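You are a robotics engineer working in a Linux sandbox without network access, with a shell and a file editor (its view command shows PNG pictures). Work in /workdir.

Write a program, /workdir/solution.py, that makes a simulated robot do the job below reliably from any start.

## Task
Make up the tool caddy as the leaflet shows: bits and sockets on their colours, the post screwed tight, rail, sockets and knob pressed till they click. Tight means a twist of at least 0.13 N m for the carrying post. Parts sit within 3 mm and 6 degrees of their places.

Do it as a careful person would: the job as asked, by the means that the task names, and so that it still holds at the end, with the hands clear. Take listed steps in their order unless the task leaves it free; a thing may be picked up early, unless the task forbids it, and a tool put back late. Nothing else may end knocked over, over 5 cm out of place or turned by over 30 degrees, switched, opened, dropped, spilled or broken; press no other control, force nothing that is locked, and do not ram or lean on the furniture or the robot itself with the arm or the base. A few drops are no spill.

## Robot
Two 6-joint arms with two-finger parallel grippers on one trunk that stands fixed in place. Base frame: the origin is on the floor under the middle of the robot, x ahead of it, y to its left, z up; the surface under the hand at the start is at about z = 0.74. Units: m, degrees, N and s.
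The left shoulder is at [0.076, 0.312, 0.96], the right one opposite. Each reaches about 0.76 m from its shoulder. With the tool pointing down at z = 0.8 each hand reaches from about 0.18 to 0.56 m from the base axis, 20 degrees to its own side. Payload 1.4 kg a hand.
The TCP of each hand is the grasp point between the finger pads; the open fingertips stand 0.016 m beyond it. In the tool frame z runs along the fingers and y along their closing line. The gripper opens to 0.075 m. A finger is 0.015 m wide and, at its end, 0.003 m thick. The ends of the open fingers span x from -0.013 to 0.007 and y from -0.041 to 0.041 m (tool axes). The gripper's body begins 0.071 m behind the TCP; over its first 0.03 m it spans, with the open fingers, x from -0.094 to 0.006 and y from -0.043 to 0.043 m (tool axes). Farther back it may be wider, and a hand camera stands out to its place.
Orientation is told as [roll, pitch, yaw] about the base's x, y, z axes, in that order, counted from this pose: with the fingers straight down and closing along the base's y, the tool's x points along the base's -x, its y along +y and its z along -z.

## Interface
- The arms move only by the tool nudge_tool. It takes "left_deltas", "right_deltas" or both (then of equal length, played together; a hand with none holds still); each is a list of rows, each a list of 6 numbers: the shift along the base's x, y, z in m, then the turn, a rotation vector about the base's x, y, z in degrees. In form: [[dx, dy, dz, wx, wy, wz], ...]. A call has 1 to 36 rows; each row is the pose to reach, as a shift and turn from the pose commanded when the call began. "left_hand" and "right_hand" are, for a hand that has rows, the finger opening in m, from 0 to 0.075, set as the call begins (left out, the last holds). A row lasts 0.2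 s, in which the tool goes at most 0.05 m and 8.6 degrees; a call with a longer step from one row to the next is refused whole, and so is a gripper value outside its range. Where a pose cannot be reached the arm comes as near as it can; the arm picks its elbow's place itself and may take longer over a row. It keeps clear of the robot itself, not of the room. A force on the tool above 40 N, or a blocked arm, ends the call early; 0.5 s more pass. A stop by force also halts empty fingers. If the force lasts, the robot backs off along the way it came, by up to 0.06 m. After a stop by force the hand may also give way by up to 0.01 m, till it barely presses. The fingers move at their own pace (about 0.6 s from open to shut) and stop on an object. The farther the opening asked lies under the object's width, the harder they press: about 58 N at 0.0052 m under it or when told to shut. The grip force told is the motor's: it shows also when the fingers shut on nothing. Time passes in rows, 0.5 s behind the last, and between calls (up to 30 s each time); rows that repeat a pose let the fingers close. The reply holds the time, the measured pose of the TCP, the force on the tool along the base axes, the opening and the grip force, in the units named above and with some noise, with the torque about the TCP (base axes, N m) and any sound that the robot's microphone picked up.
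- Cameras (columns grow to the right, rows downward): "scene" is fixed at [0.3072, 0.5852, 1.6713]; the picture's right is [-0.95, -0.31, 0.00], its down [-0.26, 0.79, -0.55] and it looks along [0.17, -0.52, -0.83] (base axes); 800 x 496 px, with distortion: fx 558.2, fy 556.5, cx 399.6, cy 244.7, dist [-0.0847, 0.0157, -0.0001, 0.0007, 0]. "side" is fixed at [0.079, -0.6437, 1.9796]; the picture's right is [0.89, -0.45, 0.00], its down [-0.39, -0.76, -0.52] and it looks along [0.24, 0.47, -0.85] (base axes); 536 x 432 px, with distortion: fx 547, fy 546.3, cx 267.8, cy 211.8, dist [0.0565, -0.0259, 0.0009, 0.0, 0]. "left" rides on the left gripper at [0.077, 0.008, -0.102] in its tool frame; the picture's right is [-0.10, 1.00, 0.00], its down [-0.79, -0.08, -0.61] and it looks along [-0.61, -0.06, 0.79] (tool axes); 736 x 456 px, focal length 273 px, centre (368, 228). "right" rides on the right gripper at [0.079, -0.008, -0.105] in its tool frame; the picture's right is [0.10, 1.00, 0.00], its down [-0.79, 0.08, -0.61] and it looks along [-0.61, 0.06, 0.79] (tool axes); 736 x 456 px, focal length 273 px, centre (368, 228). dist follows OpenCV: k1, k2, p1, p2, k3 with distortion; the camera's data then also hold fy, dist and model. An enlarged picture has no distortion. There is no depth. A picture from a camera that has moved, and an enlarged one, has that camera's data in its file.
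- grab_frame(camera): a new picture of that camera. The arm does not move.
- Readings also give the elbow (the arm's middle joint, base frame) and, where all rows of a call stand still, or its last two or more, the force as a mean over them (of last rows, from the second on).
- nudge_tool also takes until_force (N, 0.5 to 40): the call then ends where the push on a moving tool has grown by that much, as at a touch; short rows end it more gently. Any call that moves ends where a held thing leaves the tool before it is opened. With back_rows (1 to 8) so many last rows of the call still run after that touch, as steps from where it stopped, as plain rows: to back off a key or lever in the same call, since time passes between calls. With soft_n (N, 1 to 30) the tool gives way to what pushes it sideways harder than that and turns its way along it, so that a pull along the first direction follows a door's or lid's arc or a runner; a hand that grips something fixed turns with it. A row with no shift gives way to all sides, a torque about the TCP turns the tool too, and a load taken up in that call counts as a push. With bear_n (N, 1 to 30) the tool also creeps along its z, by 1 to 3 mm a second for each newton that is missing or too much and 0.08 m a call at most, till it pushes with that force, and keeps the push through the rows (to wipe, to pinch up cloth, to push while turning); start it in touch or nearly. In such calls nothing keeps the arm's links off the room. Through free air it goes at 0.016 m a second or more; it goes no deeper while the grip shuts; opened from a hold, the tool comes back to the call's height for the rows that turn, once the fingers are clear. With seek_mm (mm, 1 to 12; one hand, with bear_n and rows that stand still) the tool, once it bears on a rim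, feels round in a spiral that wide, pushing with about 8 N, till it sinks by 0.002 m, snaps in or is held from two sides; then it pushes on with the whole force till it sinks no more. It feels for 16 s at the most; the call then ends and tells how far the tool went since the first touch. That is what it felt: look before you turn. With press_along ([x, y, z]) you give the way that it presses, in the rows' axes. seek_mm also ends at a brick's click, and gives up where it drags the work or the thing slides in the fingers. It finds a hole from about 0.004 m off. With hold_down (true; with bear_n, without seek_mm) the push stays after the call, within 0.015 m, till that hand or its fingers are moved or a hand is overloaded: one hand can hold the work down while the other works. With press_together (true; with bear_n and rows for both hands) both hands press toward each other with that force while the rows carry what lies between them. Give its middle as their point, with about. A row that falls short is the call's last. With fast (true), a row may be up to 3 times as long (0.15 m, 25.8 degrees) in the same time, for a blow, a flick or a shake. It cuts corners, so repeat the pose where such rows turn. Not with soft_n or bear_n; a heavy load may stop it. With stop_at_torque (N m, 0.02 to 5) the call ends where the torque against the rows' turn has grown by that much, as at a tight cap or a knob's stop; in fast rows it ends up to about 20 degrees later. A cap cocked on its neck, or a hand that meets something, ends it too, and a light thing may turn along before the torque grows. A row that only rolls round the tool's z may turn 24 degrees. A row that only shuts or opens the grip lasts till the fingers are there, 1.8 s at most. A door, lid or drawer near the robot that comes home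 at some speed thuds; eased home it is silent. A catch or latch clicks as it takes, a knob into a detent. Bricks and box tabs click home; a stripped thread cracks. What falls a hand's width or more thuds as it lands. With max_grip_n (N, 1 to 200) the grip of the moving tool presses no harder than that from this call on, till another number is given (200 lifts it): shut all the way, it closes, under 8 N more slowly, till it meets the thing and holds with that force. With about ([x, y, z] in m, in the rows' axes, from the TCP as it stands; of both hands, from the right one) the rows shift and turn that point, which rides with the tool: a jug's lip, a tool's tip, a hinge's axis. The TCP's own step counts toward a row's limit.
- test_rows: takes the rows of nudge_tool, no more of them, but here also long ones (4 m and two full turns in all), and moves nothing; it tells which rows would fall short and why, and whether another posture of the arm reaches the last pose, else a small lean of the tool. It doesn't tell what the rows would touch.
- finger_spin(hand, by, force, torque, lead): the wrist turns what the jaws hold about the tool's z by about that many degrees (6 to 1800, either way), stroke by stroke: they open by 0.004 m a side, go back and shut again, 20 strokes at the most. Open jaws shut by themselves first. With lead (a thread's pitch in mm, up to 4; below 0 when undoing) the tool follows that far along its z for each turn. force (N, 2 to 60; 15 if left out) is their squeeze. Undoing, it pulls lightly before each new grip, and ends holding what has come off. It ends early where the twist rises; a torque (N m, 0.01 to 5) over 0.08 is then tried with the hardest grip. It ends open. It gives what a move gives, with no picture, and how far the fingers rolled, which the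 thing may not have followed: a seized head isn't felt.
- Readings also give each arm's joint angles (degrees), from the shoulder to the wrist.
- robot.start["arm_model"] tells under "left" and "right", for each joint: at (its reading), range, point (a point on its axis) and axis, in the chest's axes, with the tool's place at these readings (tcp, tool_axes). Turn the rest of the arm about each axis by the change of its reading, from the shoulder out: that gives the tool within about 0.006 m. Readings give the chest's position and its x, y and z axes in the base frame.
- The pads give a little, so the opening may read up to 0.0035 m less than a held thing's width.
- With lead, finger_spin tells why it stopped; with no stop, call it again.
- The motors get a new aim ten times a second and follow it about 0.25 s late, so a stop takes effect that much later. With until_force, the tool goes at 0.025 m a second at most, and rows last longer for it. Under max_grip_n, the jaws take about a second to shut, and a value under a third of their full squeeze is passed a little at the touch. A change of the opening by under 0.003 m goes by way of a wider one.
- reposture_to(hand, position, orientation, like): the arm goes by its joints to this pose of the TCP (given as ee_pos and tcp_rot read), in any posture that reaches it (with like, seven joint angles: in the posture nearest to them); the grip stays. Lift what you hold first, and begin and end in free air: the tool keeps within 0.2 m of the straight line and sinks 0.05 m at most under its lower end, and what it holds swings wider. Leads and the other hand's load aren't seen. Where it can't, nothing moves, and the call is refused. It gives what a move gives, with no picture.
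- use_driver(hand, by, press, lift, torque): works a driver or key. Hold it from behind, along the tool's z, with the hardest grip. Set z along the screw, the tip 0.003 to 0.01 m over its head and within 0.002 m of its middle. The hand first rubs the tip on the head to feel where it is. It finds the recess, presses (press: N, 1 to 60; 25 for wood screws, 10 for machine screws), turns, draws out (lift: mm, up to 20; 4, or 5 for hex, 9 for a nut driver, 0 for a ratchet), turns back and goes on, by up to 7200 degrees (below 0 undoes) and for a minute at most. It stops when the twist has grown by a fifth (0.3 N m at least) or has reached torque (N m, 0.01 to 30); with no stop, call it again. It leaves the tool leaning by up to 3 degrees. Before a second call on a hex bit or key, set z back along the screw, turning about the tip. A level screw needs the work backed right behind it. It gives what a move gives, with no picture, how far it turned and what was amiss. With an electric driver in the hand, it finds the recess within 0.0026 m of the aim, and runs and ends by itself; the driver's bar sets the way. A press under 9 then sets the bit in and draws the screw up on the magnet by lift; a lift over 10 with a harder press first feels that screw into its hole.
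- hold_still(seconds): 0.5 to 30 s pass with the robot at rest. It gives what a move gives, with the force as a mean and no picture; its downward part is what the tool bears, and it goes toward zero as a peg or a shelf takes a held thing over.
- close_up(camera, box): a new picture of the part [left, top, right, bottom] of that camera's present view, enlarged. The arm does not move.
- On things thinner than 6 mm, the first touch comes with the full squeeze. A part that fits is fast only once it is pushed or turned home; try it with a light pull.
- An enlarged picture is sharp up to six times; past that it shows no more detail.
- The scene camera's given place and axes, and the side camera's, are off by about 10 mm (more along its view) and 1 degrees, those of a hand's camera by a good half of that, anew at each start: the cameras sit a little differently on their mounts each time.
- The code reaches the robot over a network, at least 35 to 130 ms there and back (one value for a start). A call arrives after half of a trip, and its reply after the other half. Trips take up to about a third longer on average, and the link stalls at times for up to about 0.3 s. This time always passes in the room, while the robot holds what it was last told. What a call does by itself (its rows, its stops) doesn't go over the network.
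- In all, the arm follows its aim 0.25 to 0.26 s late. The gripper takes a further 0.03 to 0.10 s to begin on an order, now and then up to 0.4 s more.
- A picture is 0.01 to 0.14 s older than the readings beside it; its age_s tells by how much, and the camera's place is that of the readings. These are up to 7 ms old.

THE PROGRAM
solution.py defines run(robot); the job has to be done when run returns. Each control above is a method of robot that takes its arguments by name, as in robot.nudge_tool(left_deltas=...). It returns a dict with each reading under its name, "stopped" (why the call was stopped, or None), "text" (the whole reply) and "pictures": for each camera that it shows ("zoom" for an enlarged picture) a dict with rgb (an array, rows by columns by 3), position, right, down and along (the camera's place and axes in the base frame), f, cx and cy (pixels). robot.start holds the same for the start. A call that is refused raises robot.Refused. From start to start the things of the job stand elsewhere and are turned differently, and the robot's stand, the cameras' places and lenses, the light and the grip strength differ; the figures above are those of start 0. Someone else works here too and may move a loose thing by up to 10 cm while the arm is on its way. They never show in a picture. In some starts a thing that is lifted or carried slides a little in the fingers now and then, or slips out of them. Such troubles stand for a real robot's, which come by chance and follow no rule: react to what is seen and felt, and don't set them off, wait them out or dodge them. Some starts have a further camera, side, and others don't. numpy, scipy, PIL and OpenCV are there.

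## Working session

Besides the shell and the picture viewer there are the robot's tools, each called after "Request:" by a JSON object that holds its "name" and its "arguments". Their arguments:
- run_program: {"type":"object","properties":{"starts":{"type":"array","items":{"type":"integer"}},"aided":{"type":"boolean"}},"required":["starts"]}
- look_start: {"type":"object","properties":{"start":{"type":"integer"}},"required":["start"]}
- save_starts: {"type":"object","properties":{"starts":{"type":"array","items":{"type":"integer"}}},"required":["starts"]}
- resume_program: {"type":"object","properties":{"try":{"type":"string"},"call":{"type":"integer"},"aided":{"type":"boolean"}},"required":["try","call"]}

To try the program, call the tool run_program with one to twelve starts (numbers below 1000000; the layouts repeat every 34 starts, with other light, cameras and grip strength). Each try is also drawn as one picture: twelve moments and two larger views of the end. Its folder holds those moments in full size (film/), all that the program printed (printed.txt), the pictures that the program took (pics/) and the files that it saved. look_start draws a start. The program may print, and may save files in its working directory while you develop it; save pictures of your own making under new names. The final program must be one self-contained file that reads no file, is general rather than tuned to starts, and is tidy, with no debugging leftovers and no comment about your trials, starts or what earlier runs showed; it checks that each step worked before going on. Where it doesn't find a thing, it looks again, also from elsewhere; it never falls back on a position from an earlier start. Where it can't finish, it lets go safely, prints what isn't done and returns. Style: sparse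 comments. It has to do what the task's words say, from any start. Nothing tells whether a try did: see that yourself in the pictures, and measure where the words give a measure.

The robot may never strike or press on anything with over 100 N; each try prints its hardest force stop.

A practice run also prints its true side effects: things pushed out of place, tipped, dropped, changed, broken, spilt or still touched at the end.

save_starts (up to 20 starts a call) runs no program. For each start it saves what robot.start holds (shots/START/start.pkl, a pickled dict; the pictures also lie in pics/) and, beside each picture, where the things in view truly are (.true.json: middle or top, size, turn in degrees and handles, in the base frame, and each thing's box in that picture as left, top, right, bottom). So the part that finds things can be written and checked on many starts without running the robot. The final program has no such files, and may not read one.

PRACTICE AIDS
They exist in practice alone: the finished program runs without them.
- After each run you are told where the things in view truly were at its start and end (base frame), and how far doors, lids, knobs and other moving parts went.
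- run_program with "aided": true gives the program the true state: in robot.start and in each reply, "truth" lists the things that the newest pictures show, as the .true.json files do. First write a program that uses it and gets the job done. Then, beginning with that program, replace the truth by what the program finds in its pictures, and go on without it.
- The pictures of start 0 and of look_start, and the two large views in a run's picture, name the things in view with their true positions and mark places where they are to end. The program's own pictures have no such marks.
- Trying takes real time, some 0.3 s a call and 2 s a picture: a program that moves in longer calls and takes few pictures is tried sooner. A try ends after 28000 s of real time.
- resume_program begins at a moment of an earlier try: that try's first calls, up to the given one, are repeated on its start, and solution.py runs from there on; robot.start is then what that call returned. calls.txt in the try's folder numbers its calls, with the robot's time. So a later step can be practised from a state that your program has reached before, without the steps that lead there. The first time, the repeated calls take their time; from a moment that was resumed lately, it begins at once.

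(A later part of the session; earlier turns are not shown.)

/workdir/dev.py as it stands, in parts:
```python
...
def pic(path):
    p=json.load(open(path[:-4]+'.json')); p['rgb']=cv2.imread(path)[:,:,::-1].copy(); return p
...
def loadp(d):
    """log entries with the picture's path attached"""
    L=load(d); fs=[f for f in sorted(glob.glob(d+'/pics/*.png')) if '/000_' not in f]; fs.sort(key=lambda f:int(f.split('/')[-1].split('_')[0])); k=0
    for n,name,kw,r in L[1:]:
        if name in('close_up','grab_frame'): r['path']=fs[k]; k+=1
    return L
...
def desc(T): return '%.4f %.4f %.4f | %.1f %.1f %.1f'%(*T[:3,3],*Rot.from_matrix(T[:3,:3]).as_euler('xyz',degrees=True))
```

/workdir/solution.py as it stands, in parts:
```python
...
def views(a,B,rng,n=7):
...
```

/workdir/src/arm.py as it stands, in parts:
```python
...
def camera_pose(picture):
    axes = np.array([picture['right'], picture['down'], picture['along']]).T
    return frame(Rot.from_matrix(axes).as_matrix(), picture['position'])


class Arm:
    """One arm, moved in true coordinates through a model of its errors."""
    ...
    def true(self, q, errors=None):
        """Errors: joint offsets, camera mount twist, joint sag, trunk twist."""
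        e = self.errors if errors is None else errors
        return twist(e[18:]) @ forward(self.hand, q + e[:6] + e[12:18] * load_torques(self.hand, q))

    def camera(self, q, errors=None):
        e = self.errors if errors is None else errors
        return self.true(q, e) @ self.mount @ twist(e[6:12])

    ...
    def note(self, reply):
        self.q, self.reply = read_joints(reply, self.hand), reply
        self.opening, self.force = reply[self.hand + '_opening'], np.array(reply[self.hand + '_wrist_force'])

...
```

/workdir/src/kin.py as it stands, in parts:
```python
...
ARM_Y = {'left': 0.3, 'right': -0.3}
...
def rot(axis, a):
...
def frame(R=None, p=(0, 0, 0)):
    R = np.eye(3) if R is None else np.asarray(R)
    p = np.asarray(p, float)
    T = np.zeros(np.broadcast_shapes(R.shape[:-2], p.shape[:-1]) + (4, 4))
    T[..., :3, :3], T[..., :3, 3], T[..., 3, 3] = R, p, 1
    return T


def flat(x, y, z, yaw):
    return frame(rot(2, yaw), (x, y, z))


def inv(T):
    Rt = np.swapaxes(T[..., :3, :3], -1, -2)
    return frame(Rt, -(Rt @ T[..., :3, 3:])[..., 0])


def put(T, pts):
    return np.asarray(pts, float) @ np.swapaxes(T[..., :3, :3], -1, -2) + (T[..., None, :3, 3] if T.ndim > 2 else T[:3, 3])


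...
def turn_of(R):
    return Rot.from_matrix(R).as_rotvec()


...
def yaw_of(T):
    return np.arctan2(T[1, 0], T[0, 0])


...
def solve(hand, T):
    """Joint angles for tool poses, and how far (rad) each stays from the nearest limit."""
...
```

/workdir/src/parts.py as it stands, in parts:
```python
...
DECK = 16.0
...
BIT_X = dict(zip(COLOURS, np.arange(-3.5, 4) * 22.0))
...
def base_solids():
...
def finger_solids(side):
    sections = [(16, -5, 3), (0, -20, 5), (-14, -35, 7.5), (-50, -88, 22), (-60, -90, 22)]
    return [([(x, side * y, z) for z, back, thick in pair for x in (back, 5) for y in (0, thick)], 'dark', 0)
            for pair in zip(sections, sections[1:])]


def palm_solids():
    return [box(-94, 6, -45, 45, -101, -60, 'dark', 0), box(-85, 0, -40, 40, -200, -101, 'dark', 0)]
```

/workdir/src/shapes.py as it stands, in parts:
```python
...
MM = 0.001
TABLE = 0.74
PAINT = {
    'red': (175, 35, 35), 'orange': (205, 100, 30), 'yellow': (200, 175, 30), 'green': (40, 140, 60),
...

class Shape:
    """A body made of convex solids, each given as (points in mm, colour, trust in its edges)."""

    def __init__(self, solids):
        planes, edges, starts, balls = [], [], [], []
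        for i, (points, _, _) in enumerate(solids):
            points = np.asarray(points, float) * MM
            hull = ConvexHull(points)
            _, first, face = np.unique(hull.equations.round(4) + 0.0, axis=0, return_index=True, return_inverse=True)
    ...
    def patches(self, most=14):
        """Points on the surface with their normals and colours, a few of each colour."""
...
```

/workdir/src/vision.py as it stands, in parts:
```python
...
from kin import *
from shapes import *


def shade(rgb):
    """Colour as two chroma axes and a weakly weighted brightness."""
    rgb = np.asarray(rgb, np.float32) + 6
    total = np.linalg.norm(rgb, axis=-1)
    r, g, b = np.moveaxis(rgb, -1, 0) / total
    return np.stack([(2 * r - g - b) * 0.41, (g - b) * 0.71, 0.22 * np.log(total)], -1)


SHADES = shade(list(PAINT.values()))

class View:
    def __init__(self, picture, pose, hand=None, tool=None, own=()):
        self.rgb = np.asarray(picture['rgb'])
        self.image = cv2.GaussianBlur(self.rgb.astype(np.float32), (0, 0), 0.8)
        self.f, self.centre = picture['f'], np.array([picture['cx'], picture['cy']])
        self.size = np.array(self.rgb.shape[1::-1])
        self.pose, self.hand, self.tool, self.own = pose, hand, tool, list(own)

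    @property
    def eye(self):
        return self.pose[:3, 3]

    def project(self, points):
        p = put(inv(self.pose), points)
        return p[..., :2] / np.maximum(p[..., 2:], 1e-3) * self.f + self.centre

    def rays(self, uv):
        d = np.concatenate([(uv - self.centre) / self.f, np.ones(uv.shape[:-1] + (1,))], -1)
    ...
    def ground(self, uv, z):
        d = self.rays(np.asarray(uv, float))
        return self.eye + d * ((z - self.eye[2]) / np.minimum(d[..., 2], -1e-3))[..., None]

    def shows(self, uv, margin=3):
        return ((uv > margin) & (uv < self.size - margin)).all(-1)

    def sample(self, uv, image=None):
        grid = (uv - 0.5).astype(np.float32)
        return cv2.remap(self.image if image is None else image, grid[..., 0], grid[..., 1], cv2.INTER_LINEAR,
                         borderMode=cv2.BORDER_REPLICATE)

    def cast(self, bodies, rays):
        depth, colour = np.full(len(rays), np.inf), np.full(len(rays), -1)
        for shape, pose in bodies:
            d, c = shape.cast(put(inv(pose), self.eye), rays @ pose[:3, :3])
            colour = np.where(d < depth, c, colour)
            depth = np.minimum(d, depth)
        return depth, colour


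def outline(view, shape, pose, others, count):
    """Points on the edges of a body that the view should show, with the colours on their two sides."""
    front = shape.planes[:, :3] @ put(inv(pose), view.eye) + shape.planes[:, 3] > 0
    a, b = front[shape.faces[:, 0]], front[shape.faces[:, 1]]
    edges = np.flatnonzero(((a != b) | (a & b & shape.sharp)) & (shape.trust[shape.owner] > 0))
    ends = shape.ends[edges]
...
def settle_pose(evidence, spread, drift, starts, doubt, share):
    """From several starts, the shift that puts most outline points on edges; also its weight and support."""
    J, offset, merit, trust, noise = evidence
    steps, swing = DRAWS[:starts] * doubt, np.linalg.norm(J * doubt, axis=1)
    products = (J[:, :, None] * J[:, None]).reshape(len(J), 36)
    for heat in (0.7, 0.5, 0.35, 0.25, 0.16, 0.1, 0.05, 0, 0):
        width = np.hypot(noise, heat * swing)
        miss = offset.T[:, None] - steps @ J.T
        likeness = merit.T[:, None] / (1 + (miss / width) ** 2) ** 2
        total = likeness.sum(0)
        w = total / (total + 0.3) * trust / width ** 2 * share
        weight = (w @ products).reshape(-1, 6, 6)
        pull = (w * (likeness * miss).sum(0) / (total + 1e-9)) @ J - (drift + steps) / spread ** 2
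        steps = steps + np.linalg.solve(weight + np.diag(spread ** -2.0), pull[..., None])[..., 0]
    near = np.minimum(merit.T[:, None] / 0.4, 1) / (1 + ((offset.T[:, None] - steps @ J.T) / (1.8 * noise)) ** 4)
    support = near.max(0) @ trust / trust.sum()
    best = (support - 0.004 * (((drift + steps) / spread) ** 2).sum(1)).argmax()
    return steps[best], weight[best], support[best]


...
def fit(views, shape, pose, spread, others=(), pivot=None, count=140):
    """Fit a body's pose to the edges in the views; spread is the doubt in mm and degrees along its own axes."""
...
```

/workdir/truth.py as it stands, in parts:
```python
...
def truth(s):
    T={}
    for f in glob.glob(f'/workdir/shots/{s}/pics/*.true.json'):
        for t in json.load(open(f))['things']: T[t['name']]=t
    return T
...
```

View /workdir/v/a.png

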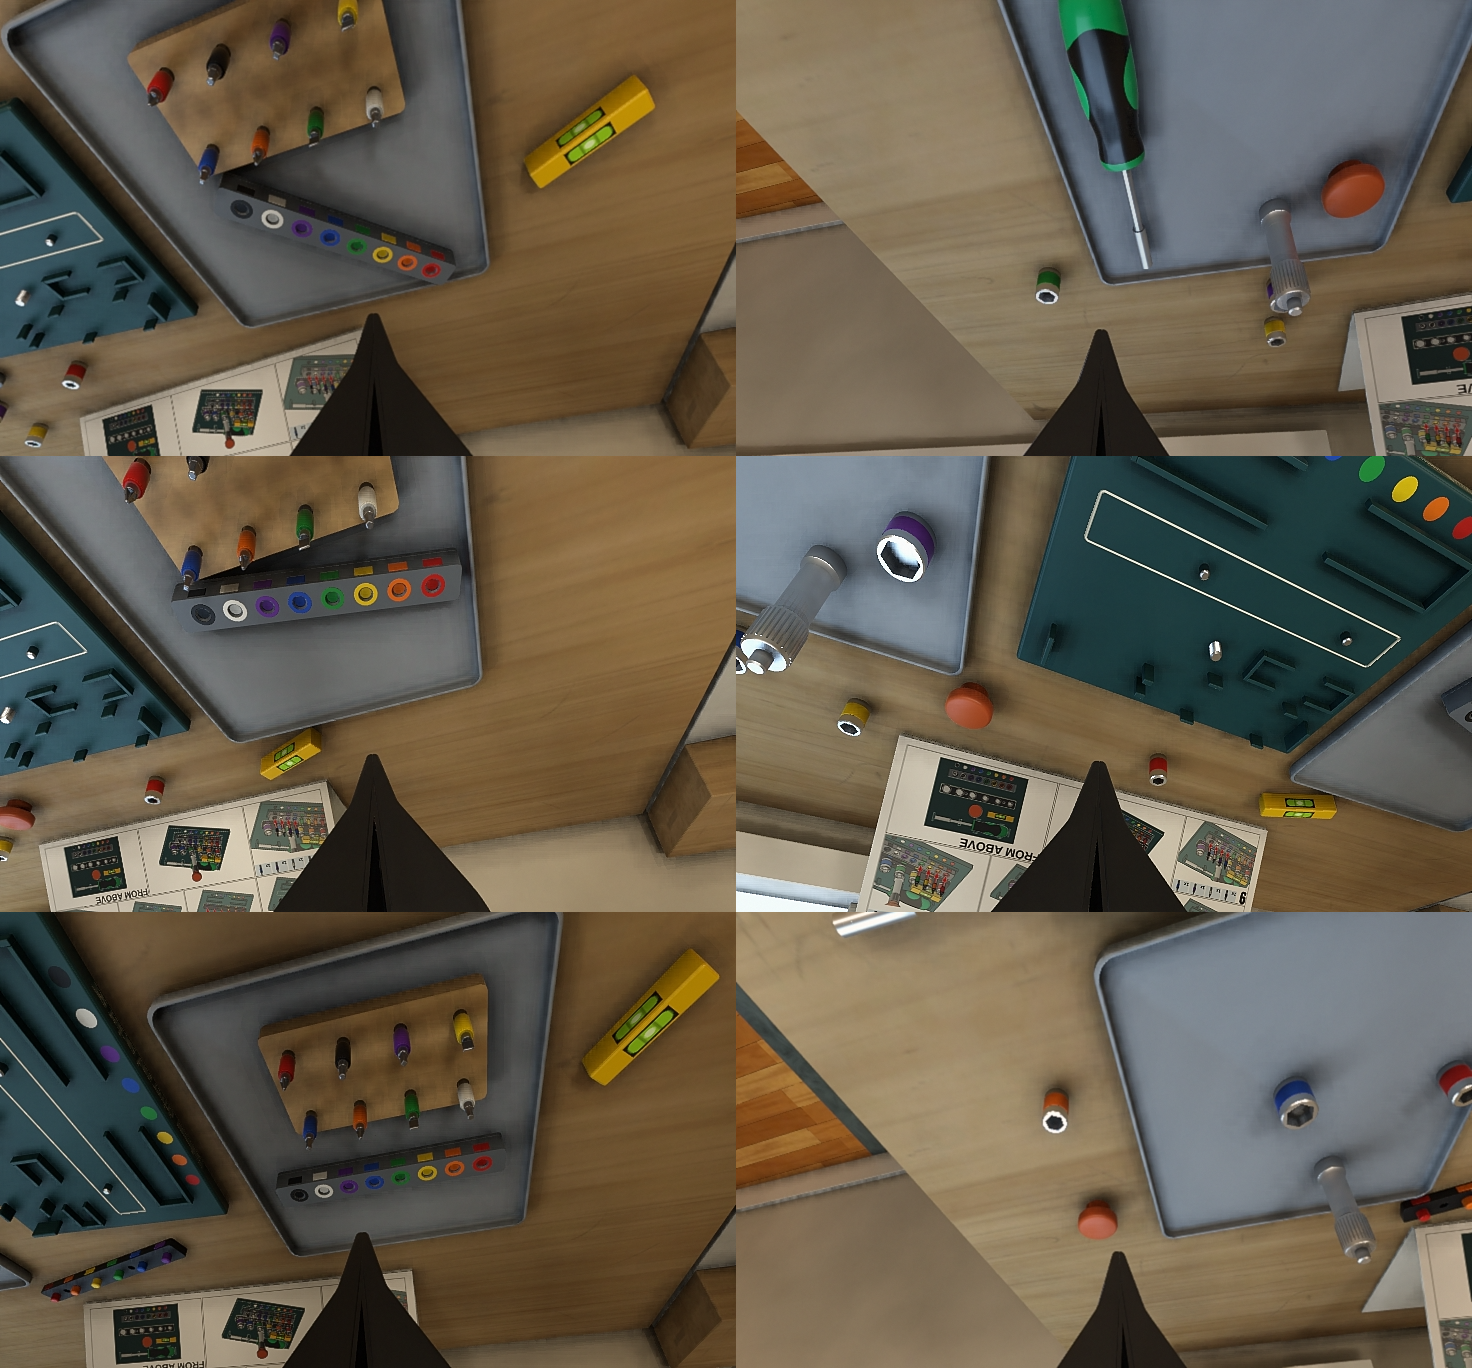

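```bash
cd /workdir && python3 - <<'EOF'
s=open('/workdir/src/shapes.py').read()
a=s.index('PAINT = {'); b=s.index('class Shape')
s=s[:a]+'''# Each paint: a typical colour, then its range of hue, saturation and value.
PAINT = {
    'red': ((175, 35, 35), (-7, 5, 0.6, 1, 30, 255)),
    'orange': ((205, 100, 30), (18, 27, 0.7, 1, 50, 255)),
    'yellow': ((200, 175, 30), (45, 56, 0.66, 1, 50, 255)),
    'green': ((40, 140, 60), (112, 146, 0.52, 1, 25, 255)),
    'blue': ((35, 75, 190), (217, 231, 0.58, 1, 30, 255)),
    'purple': ((100, 50, 160), (255, 288, 0.45, 1, 25, 255)),
    'white': ((205, 208, 205), (-180, 360, 0, 0.24, 115, 255)),
    'black': ((30, 32, 35), (-180, 360, 0, 0.45, 0, 52)),
    'teal': ((42, 82, 90), (165, 203, 0.3, 0.7, 15, 150)),
    'grey': ((85, 90, 98), (-180, 360, 0, 0.24, 28, 125)),
    'amber': ((190, 140, 20), (39, 47, 0.78, 1, 50, 255)),
    'lime': ((130, 175, 35), (62, 95, 0.4, 1, 50, 255)),
    'brick': ((175, 75, 45), (8, 17, 0.55, 0.88, 50, 255)),
    'mint': ((25, 170, 95), (128, 156, 0.55, 1, 35, 255)),
    'wood': ((160, 120, 70), (26, 52, 0.3, 0.74, 25, 230)),
    'tray': ((120, 135, 150), (-180, 360, 0, 0.27, 45, 230)),
    'dark': ((45, 45, 42), (-180, 360, 0, 0.5, 0, 70)),
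    'steel': ((140, 145, 148), (-180, 360, 0, 0.42, 30, 255)),
    'mixed': ((0, 0, 0), (-180, 360, 0, 1, 0, 255)),
}
NAMES = list(PAINT)
COLOURS = NAMES[:8]
STEEL, MIXED = NAMES.index('steel'), NAMES.index('mixed')


'''+s[b:]
open('/workdir/src/shapes.py','w').write(s)
s=open('/workdir/src/vision.py').read()
a=s.index('SHADES = '); b=s.index('    @property\n    def eye')
s=s[:a]+'''SHADES = shade([paint[0] for paint in PAINT.values()])
RANGES = np.array([paint[1] for paint in PAINT.values()], np.float32)
FINGERS, PALM = [Shape(finger_solids(side)) for side in (1, -1)], Shape(palm_solids())


def likeness(rgb, colour):
    """How well each pixel of an array of rows passes for a paint, from 0 to 1."""
    h, s, v = np.moveaxis(cv2.cvtColor(rgb.astype(np.float32), cv2.COLOR_RGB2HSV), -1, 0)
    h0, h1, s0, s1, v0, v1 = RANGES[colour].T
    off_hue = abs((h - (h0 + h1) / 2 + 180) % 360 - 180) - (h1 - h0) / 2
    miss = (off_hue / (1.5 + 0.1 * (h1 - h0)), np.maximum(s0 - s, s - s1) / 0.05, np.maximum(v0 - v, v - v1) / 12)
    return np.exp(-0.5 * sum(np.maximum(m, 0) ** 2 for m in miss))


def hand_bodies(tool, opening):
    return [(finger, tool @ frame(None, (0, side * opening / 2, 0))) for finger, side in zip(FINGERS, (1, -1))] + [(PALM, tool)]


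class View:
    """A hand camera's picture with the posture it was taken in."""

    def __init__(self, picture, arm):
        self.image = cv2.GaussianBlur(np.asarray(picture['rgb'], np.uint8), (0, 0), 0.7)
        self.f, self.centre = picture['f'], np.array([picture['cx'], picture['cy']])
        self.size = np.array(self.image.shape[1::-1])
        self.arm, self.opening = arm, arm.opening
        self.q = solve(arm.hand, camera_pose(picture) @ inv(arm.mount))[0]
        self.place()
        self.clear = np.ones(self.image.shape[:2], np.uint8)
        for shape, pose in self.own:
            for points in shape.solids:
                points = put(inv(self.pose) @ pose, points)
                if points[:, 2].min() > 0.005:
                    cv2.fillConvexPoly(self.clear, cv2.convexHull(self.project(put(self.pose, points)).astype(np.int32)), 0)
        self.clear = cv2.erode(self.clear, np.ones((9, 9), np.uint8))
        self.blobs = {}

    def place(self):
        self.pose, self.tool = self.arm.camera(self.q), self.arm.true(self.q)
        self.own = hand_bodies(self.tool, self.opening)

'''+s[b:]
s=s.replace('from shapes import *','from shapes import *\nfrom parts import *\nfrom arm import *')
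a=s.index('    def sample('); b=s.index('    def cast(')
s=s[:a]+'''    def sample(self, uv, image=None):
        grid = np.clip(uv - 0.5, -9, 2000).astype(np.float32)
        parts = [cv2.remap(self.image if image is None else image, part[..., 0], part[..., 1], cv2.INTER_LINEAR,
                           borderMode=cv2.BORDER_REPLICATE) for part in np.array_split(grid, len(grid) // 30000 + 1)]
        return np.concatenate(parts).astype(np.float32)

    def sees(self, uv):
        return self.shows(uv) & (self.sample(uv, self.clear) > 0)

    def spots(self, colour):
        """The middles of the patches of one paint."""
        if colour not in self.blobs:
            mask = (likeness(self.image[::2, ::2], colour) > 0.6) & (self.clear[::2, ::2] > 0)
            _, _, stats, middles = cv2.connectedComponentsWithStats(mask.astype(np.uint8))
            order = 1 + np.argsort(-stats[1:, 4])[:12]
            self.blobs[colour] = 2 * middles[order[stats[order, 4] >= 4]] + 0.5
        return self.blobs[colour]

'''+s[b:]
s=s.replace("likeness = merit.T","appeal = merit.T").replace("total = likeness.sum(0)","total = appeal.sum(0)").replace("(likeness * miss)","(appeal * miss)")
s+='''

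def colour_score(views, shape, poses):
    """For each pose, how well the body's paints agree with the views."""
    points, normals, colours = shape.patches()
    world, facing = put(poses, points), normals @ np.swapaxes(poses[:, :3, :3], 1, 2)
    hits, seen = np.zeros((2,) + world.shape[:2], np.float32)
    for view in views:
        k = np.flatnonzero(view.shows(view.project(put(poses, shape.middle[None])[:, 0]), -300 * shape.radius / 0.1))
        if len(k):
            uv, to_eye = view.project(world[k]), view.eye - world[k]
            slant = (facing[k] * to_eye).sum(-1) / np.linalg.norm(to_eye, axis=-1)
            weight = view.sees(uv) * np.clip(2.5 * slant - 0.4, 0, 1)
            hits[k] += weight * likeness(view.sample(uv), colours)
            seen[k] += weight
    groups = (colours[:, None] == np.unique(colours)).astype(np.float32)
    hits, seen = hits @ groups, seen @ groups
    return np.exp(np.log((hits + 0.3) / (seen + 1) + 0.05).mean(1)) - 0.05


def edge_score(views, profile, poses):
    """For each pose of a turned body, how well its flanks lie on edges."""
    heights, radii = np.array(profile).T * MM
    hits, seen = np.zeros((2, len(poses)), np.float32)
    for view in views:
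        k = np.flatnonzero(view.shows(view.project(poses[:, :3, 3] + poses[:, :3, 2] * heights.mean()), -10))
        if not len(k):
            continue
        tone = np.log(view.image.astype(np.float32) + 25)
        gx, gy = (cv2.Sobel(tone, cv2.CV_32F, *d) / 8 for d in ((1, 0), (0, 1)))
        field = np.dstack([(gx * gx - gy * gy).sum(-1), 2 * (gx * gy).sum(-1)])
        field = cv2.GaussianBlur(field / (np.linalg.norm(field, axis=-1, keepdims=True) + 6e-4), (0, 0), view.f / 220)
        axis, foot = poses[k, :3, 2], poses[k, :3, 3]
        across = np.cross(axis, view.eye - foot)
        slant = np.linalg.norm(across, axis=1)
        across /= slant[:, None]
        worth = np.clip(4 * slant / np.linalg.norm(view.eye - foot, axis=1) - 1, 0, 1)[:, None]
        flanks = []
        for side in (1, -1):
            uv = view.project(foot[:, None] + axis[:, None] * heights[:, None] + side * across[:, None] * radii[:, None])
            angle = 2 * np.arctan2(*(uv[:, -1] - uv[:, 0]).T[::-1])[:, None]
            f, weight = view.sample(uv, field), view.sees(uv) * worth
            flanks.append((weight * np.clip(-f[..., 0] * np.cos(angle) - f[..., 1] * np.sin(angle), 0, 0.5)).sum(1))
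            seen[k] += weight.sum(1)
        hits[k] += 4 * np.sqrt(flanks[0] * flanks[1])
    return hits / (seen + 1.5 * len(heights))
'''
open('/workdir/src/vision.py','w').write(s)
EOF
cat > src/calib.py <<'EOF'
import numpy as np
from kin import *
from vision import *

SAG = np.r_[np.zeros(12), np.radians([0, 0.04, 0.01, 0.5, 1.2, 0]), np.zeros(6)]
DOUBT = np.r_[np.radians([1, 1, 1, 2.5, 2.5, 2.5]), 0.005, 0.005, 0.012, np.radians([0.5, 0.5, 0.5]),
              np.radians([0.01, 0.03, 0.03, 0.3, 0.6, 0.01]), 0.002, 0.002, 0.003, np.radians([0.2, 0.2, 0.2])]
DOTS = np.array([0, -0.087, DECK * MM])


def small(T):
    return np.concatenate([T[..., :3, 3], turn_of(T[..., :3, :3])], -1)


def calibrate(arms, sightings, base):
    """Fit the arms' errors and the base's place to (view, fit of the base) pairs; gives the base's pose."""
    arms, pivot = list(arms), frame(None, DOTS)
    doubt, mean = np.r_[np.tile(DOUBT, len(arms)), 0.1, 0.1, 1], np.r_[np.tile(SAG, len(arms)), 0, 0, 0]
    x = np.r_[np.concatenate([arm.errors for arm in arms]), 0, 0, 0]
    for _ in range(8):
        weight, pull = np.diag(doubt ** -2.0), (mean - x) / doubt ** 2
        for i, arm in enumerate(arms):
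            own = [(view, seen) for view, seen in sightings if view.arm is arm]
            if not own:
                continue
            q, seen_at = np.array([view.q for view, _ in own]), np.array([seen.pose for _, seen in own]) @ pivot

            def miss(y):
                return small(inv(seen_at) @ inv(arm.camera(q, y[:24])) @ base @ flat(y[24], y[25], 0, y[26]) @ pivot)

            index = np.r_[24 * i + np.arange(24), len(x) - 3 + np.arange(3)]
            r = miss(x[index])
            J = np.stack([miss(x[index] + step) - r for step in np.eye(27) * 1e-6], -1) / 1e-6
            scatter = np.linalg.inv(np.array([seen.weight for _, seen in own]) / 6 + np.eye(6))
            trust = np.linalg.inv(scatter + J[..., :6] @ np.swapaxes(J[..., :6], 1, 2) * np.radians(0.06) ** 2)
            surprise = np.einsum('ni,nij,nj->n', r, trust, r)
            trust /= 1 + surprise[:, None, None] / max(12, np.median(surprise))
            weight[np.ix_(index, index)] += np.einsum('nia,nij,njb->ab', J, trust, J)
            pull[index] -= np.einsum('nia,nij,nj->a', J, trust, r)
        x += np.linalg.solve(weight, pull)
    for i, arm in enumerate(arms):
        arm.errors = x[24 * i:24 * i + 24]
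    return base @ flat(x[-3], x[-2], 0, x[-1])
EOF
cat > off.py <<'EOF'
from dev import *
from vision import *
from parts import *
from arm import *
from calib import *
from truth import truth
import time
d=np.radians
class Fake: pass
def getrun(dr,upto=10**9):
    L=loadp(dr); r=Fake(); r.start=L[0][3]; A={h:Arm(r,h) for h in ARM_Y}; V=[]
    for a in A.values(): a.errors=SAG.copy()
    for n,name,kw,rep in L[1:]:
        if n>upto: break
        if 'path' in rep and kw['camera'] in A:
            a=A[kw['camera']]; p=pic(rep['path']); p.update(list(rep['pictures'].values())[0]); v=View(p,a); v.rgb=v.image; v.n=n; V.append(v)
        elif 'left_opening' in rep:
            for a in A.values(): a.note(rep)
    return A,V
def tpose(t,dy=0): return flat(*t['centre'][:2],t['foot_top_z'][0],d(t['yaw']+dy))
EOF
cat > t1.py <<'EOF'
from off import *
BASE=Shape(base_solids())
def first(v):
    H=[frame(rot(2,d(np.arange(0,360,3))),v.ground(uv,TABLE+DOTS[2]+dz))@frame(None,-DOTS-(BIT_X[COLOURS[c]]*MM,0,0)) for c in (2,3) for uv in v.spots(c)[:5] for dz in (-.024,-.012,0,.012,.024)]
    if not H: return None,0
    H=np.concatenate(H); sc=colour_score([v],BASE,H); return H[sc.argmax()],sc.max()
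def sight(v,T,spread):
    f=fit([v],BASE,T,spread,pivot=DOTS); f.pose=inv(v.pose)@f.pose; return f
out={}
for s in (1,2,3,13,18,30):
    A,V=getrun(f'runs/010_start{s}'); t0=time.time(); F=[first(v) for v in V]; B=max(F,key=lambda f:f[1])[0]; B=flat(*B[:2,3],TABLE,yaw_of(B)); t1=time.time()
    S=[(v,sight(v,T,[3,3,8,3.5,3.5,1.5])) for v,(T,sc) in zip(V,F) if sc>.4]
    print(s,' '.join('%.2f'%f[1] for f in F)); 
    for k in range(3):
        S=[(v,f) for v,f in S if f.support>.7 and f.count>120]
        B=calibrate(A.values(),S,B)
        for v in V: v.place()
        if k<2: S=[(v,sight(v,B,np.array([2,2,2,.5,.5,.5])/(k+1))) for v in V]
    print('   %.1f %.1f'%(t1-t0,time.time()-t1),desc(inv(tpose(truth(s)['caddy base']))@B),' '.join('%.2f'%f.support for v,f in S))
    for h,a in A.items():
        e=a.errors; r=np.array([small(inv(B@frame(None,DOTS))@v.pose@f.pose@frame(None,DOTS)) for v,f in S if v.arm is a])
        print('  ',h[0],np.degrees(e[:6]).round(1),(e[6:9]*1e3).round(),np.degrees(e[9:12]).round(1),np.degrees(e[13:17]).round(2),(e[18:21]*1e3).round(),np.degrees(e[21:]).round(1),'rms',(r[:,:3].std(0)*1e3).round(1),np.degrees(r[:,3:].std(0)).round(2),'tilt',np.degrees(r[:,3:5].mean(0)).round(2))
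    out[s]=({h:a.errors for h,a in A.items()},B)
pickle.dump(out,open('cal10.pkl','wb'))
EOF
OMP_NUM_THREADS=1 python3 t1.py | sed 's/  */ /g'
```

```text
1 0.23 0.20 0.24 0.31 0.56 0.48 0.75 0.80 0.69 0.81 0.68 0.37 0.40 0.30 0.22 0.67 0.70 0.86 0.29 0.40 0.51 0.61 0.85 0.76 0.78 0.80
 7.3 4.4 -0.0014 0.0076 0.0000 | 0.0 0.0 0.0 0.71 0.83 0.89 0.94 0.92 0.94 0.94 0.92 0.93 0.93 0.77 0.89 0.91 0.92 0.95 0.93 0.95 0.90 0.94 0.92
 l [-0.1 -0.3 0. 0.6 0.8 1.4] [-0. -2. 9.] [-1.1 -0.2 -0.2] [0.04 0.01 0.69 0.78] [0. 1. 0.] [ 0.1 -0.3 -0. ] rms [0.8 0.7 0.3] [0.09 0.04 0.11] tilt [0.14 0.02]
 r [ 0.4 -0.2 0.2 0.2 -1.3 3. ] [ 4. -2. -6.] [-0.5 0.5 0.1] [0.04 0.01 0.51 1.08] [-0. -1. 0.] [-0.1 -0.2 0. ] rms [0.7 0.5 0.2] [0.07 0.05 0.08] tilt [0.09 0.01]
2 0.36 0.55 0.32 0.68 0.66 0.00 0.76 0.74 0.80 0.72 0.77 0.73 0.80 0.26 0.74 0.73 0.46 0.55 0.30 0.75 0.79 0.78 0.80 0.76 0.78 0.82
 5.4 4.7 0.0020 0.0027 0.0000 | 0.0 0.0 -0.5 0.82 0.76 0.87 0.87 0.98 0.93 0.95 0.93 0.95 0.93 0.92 0.84 0.91 0.95 0.98 0.94 0.95 0.95 0.96 0.97 0.98 0.94
 l [ 0. 0. 0.1 -3. 0.1 0.4] [-2. 6. -4.] [-0.1 0.1 0.1] [0.04 0.01 0.5 1.5 ] [-0. 2. 1.] [ 0.2 -0.5 0. ] rms [0.7 0.7 0.4] [0.1 0.1 0.05] tilt [-0.15 -0.04]
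 r [-0.3 -0.3 0.3 -2.3 0.7 3.6] [ 1. 0. 17.] [-0.2 -0.1 -0.3] [0.05 0.01 0.65 1.13] [ 0. -2. 2.] [-0.1 -0.3 -0. ] rms [0.7 0.6 0.2] [0.06 0.1 0.13] tilt [-0.13 0.02]
3 0.40 0.64 0.85 0.88 0.82 0.13 0.77 0.84 0.87 0.80 0.86 0.85 0.73 0.28 0.18 0.70 0.86 0.66 0.00 0.87 0.85 0.84 0.89 0.74 0.75 0.48
 5.4 4.5 0.0088 0.0004 0.0000 | 0.0 0.0 -0.3 0.83 0.86 0.94 0.89 0.93 0.94 0.94 0.97 0.97 0.97 0.94 0.70 0.77 0.92 0.80 0.89 0.93 0.91 0.91 0.94 0.95 0.94
 l [-0.1 -0.3 0.1 0.4 0.1 4.5] [ 1. -1. 1.] [0.1 0.4 0. ] [0.04 0.01 0.4 1.63] [-0. 2. -1.] [-0.1 -0.3 0. ] rms [0.4 0.7 0.3] [0.08 0.1 0.09] tilt [ 0.07 -0.09]
 r [-0.7 -0.7 1. -0.4 2.1 1. ] [-4. -7. -1.] [0.1 0.1 0.1] [0.06 0.01 0.23 1.26] [ 0. -2. -0.] [-0.1 -0.5 -0. ] rms [0.4 0.5 0.4] [0.15 0.08 0.09] tilt [-0.18 -0.13]
13 0.51 0.21 0.28 0.32 0.63 0.38 0.75 0.75 0.61 0.54 0.37 0.37 0.59 0.25 0.23 0.00 0.58 0.75 0.28 0.48 0.56 0.72 0.78 0.74 0.75 0.79
 7.9 4.3 -0.0023 0.0058 0.0000 | 0.0 0.0 0.0 0.76 0.79 0.96 0.97 0.95 0.94 0.93 0.94 0.92 0.77 0.86 0.89 0.95 0.95 0.95 0.93 0.94 0.94 0.97
 l [ 1. 0. -0.3 1.3 -3.9 -2.2] [-2. -3. -2.] [-0. -0.2 0. ] [0.04 0.01 0.46 1.22] [ 0. 1. -0.] [-0. -0. 0.] rms [0.8 0.7 0.3] [0.06 0.08 0.07] tilt [ 0.03 -0.02]
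 r [-0.4 -0.4 0.6 0.2 0.5 2.1] [-3. 0. 6.] [-0.8 -0.4 -0.4] [0.03 0.01 0.63 0.76] [-0. -1. 1.] [-0.1 -0.2 -0. ] rms [0.7 0.5 0.5] [0.04 0.11 0.08] tilt [0.05 0.04]
18 0.65 0.49 0.69 0.79 0.66 0.48 0.84 0.84 0.81 0.75 0.81 0.75 0.78 0.32 0.75 0.86 0.85 0.73 0.20 0.86 0.86 0.80 0.83 0.83 0.85 0.84
 6.8 4.5 -0.0028 -0.0128 0.0000 | 0.0 0.0 0.4 0.84 0.71 0.78 0.77 0.94 0.93 0.89 0.88 0.90 0.91 0.87 0.86 0.78 0.85 0.85 0.91 0.94 0.91 0.94 0.90 0.93 0.93
 l [ 0.4 -0.3 0.8 1.4 0.4 -2. ] [1. 4. 1.] [-0.2 0.1 0.2] [0.03 0.01 0.49 1.29] [ 0. 1. -0.] [ 0.2 -0.3 -0. ] rms [0.5 0.6 0.4] [0.1 0.11 0.11] tilt [-0.21 -0.06]
 r [ 0.9 -0.2 0.8 0.3 -1. -0.9] [ 1. -1. 9.] [-0.6 0.2 0.2] [0.02 0.01 0.51 1.17] [-0. -1. -1.] [-0. -0.3 0. ] rms [0.6 0.5 0.3] [0.11 0.09 0.08] tilt [-0.15 -0.01]
30 0.45 0.55 0.27 0.67 0.62 0.12 0.82 0.81 0.85 0.74 0.79 0.84 0.82 0.28 0.76 0.76 0.59 0.67 0.27 0.84 0.83 0.82 0.83 0.87 0.78 0.82
 4.0 4.0 -0.0110 -0.0076 0.0000 | 0.0 0.0 1.3 0.81 0.73 0.78 0.82 0.97 0.97 0.91 0.90 0.91 0.88 0.88 0.81 0.85 0.92 0.94 0.92 0.90 0.94 0.97 0.96 0.97 0.92
 l [ 1.6 0.5 0.1 2.5 -0.6 0.2] [-2. 1. -7.] [-0.5 -0.1 0. ] [0.05 0.01 0.54 1.46] [ 1. 2. -0.] [ 0.1 -0.4 0. ] rms [0.5 0.6 0.6] [0.12 0.07 0.06] tilt [-0.24 -0.02]
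 r [ 1.4 -0. -0.1 -2. 1.2 3.5] [ 2. -6. -1.] [-0.7 0. -0.2] [0.06 0.01 0.57 0.92] [-1. -2. -0.] [-0.1 -0.5 -0. ] rms [0.3 0.5 0.3] [0.08 0.1 0.12] tilt [-0.15 0.07]
```

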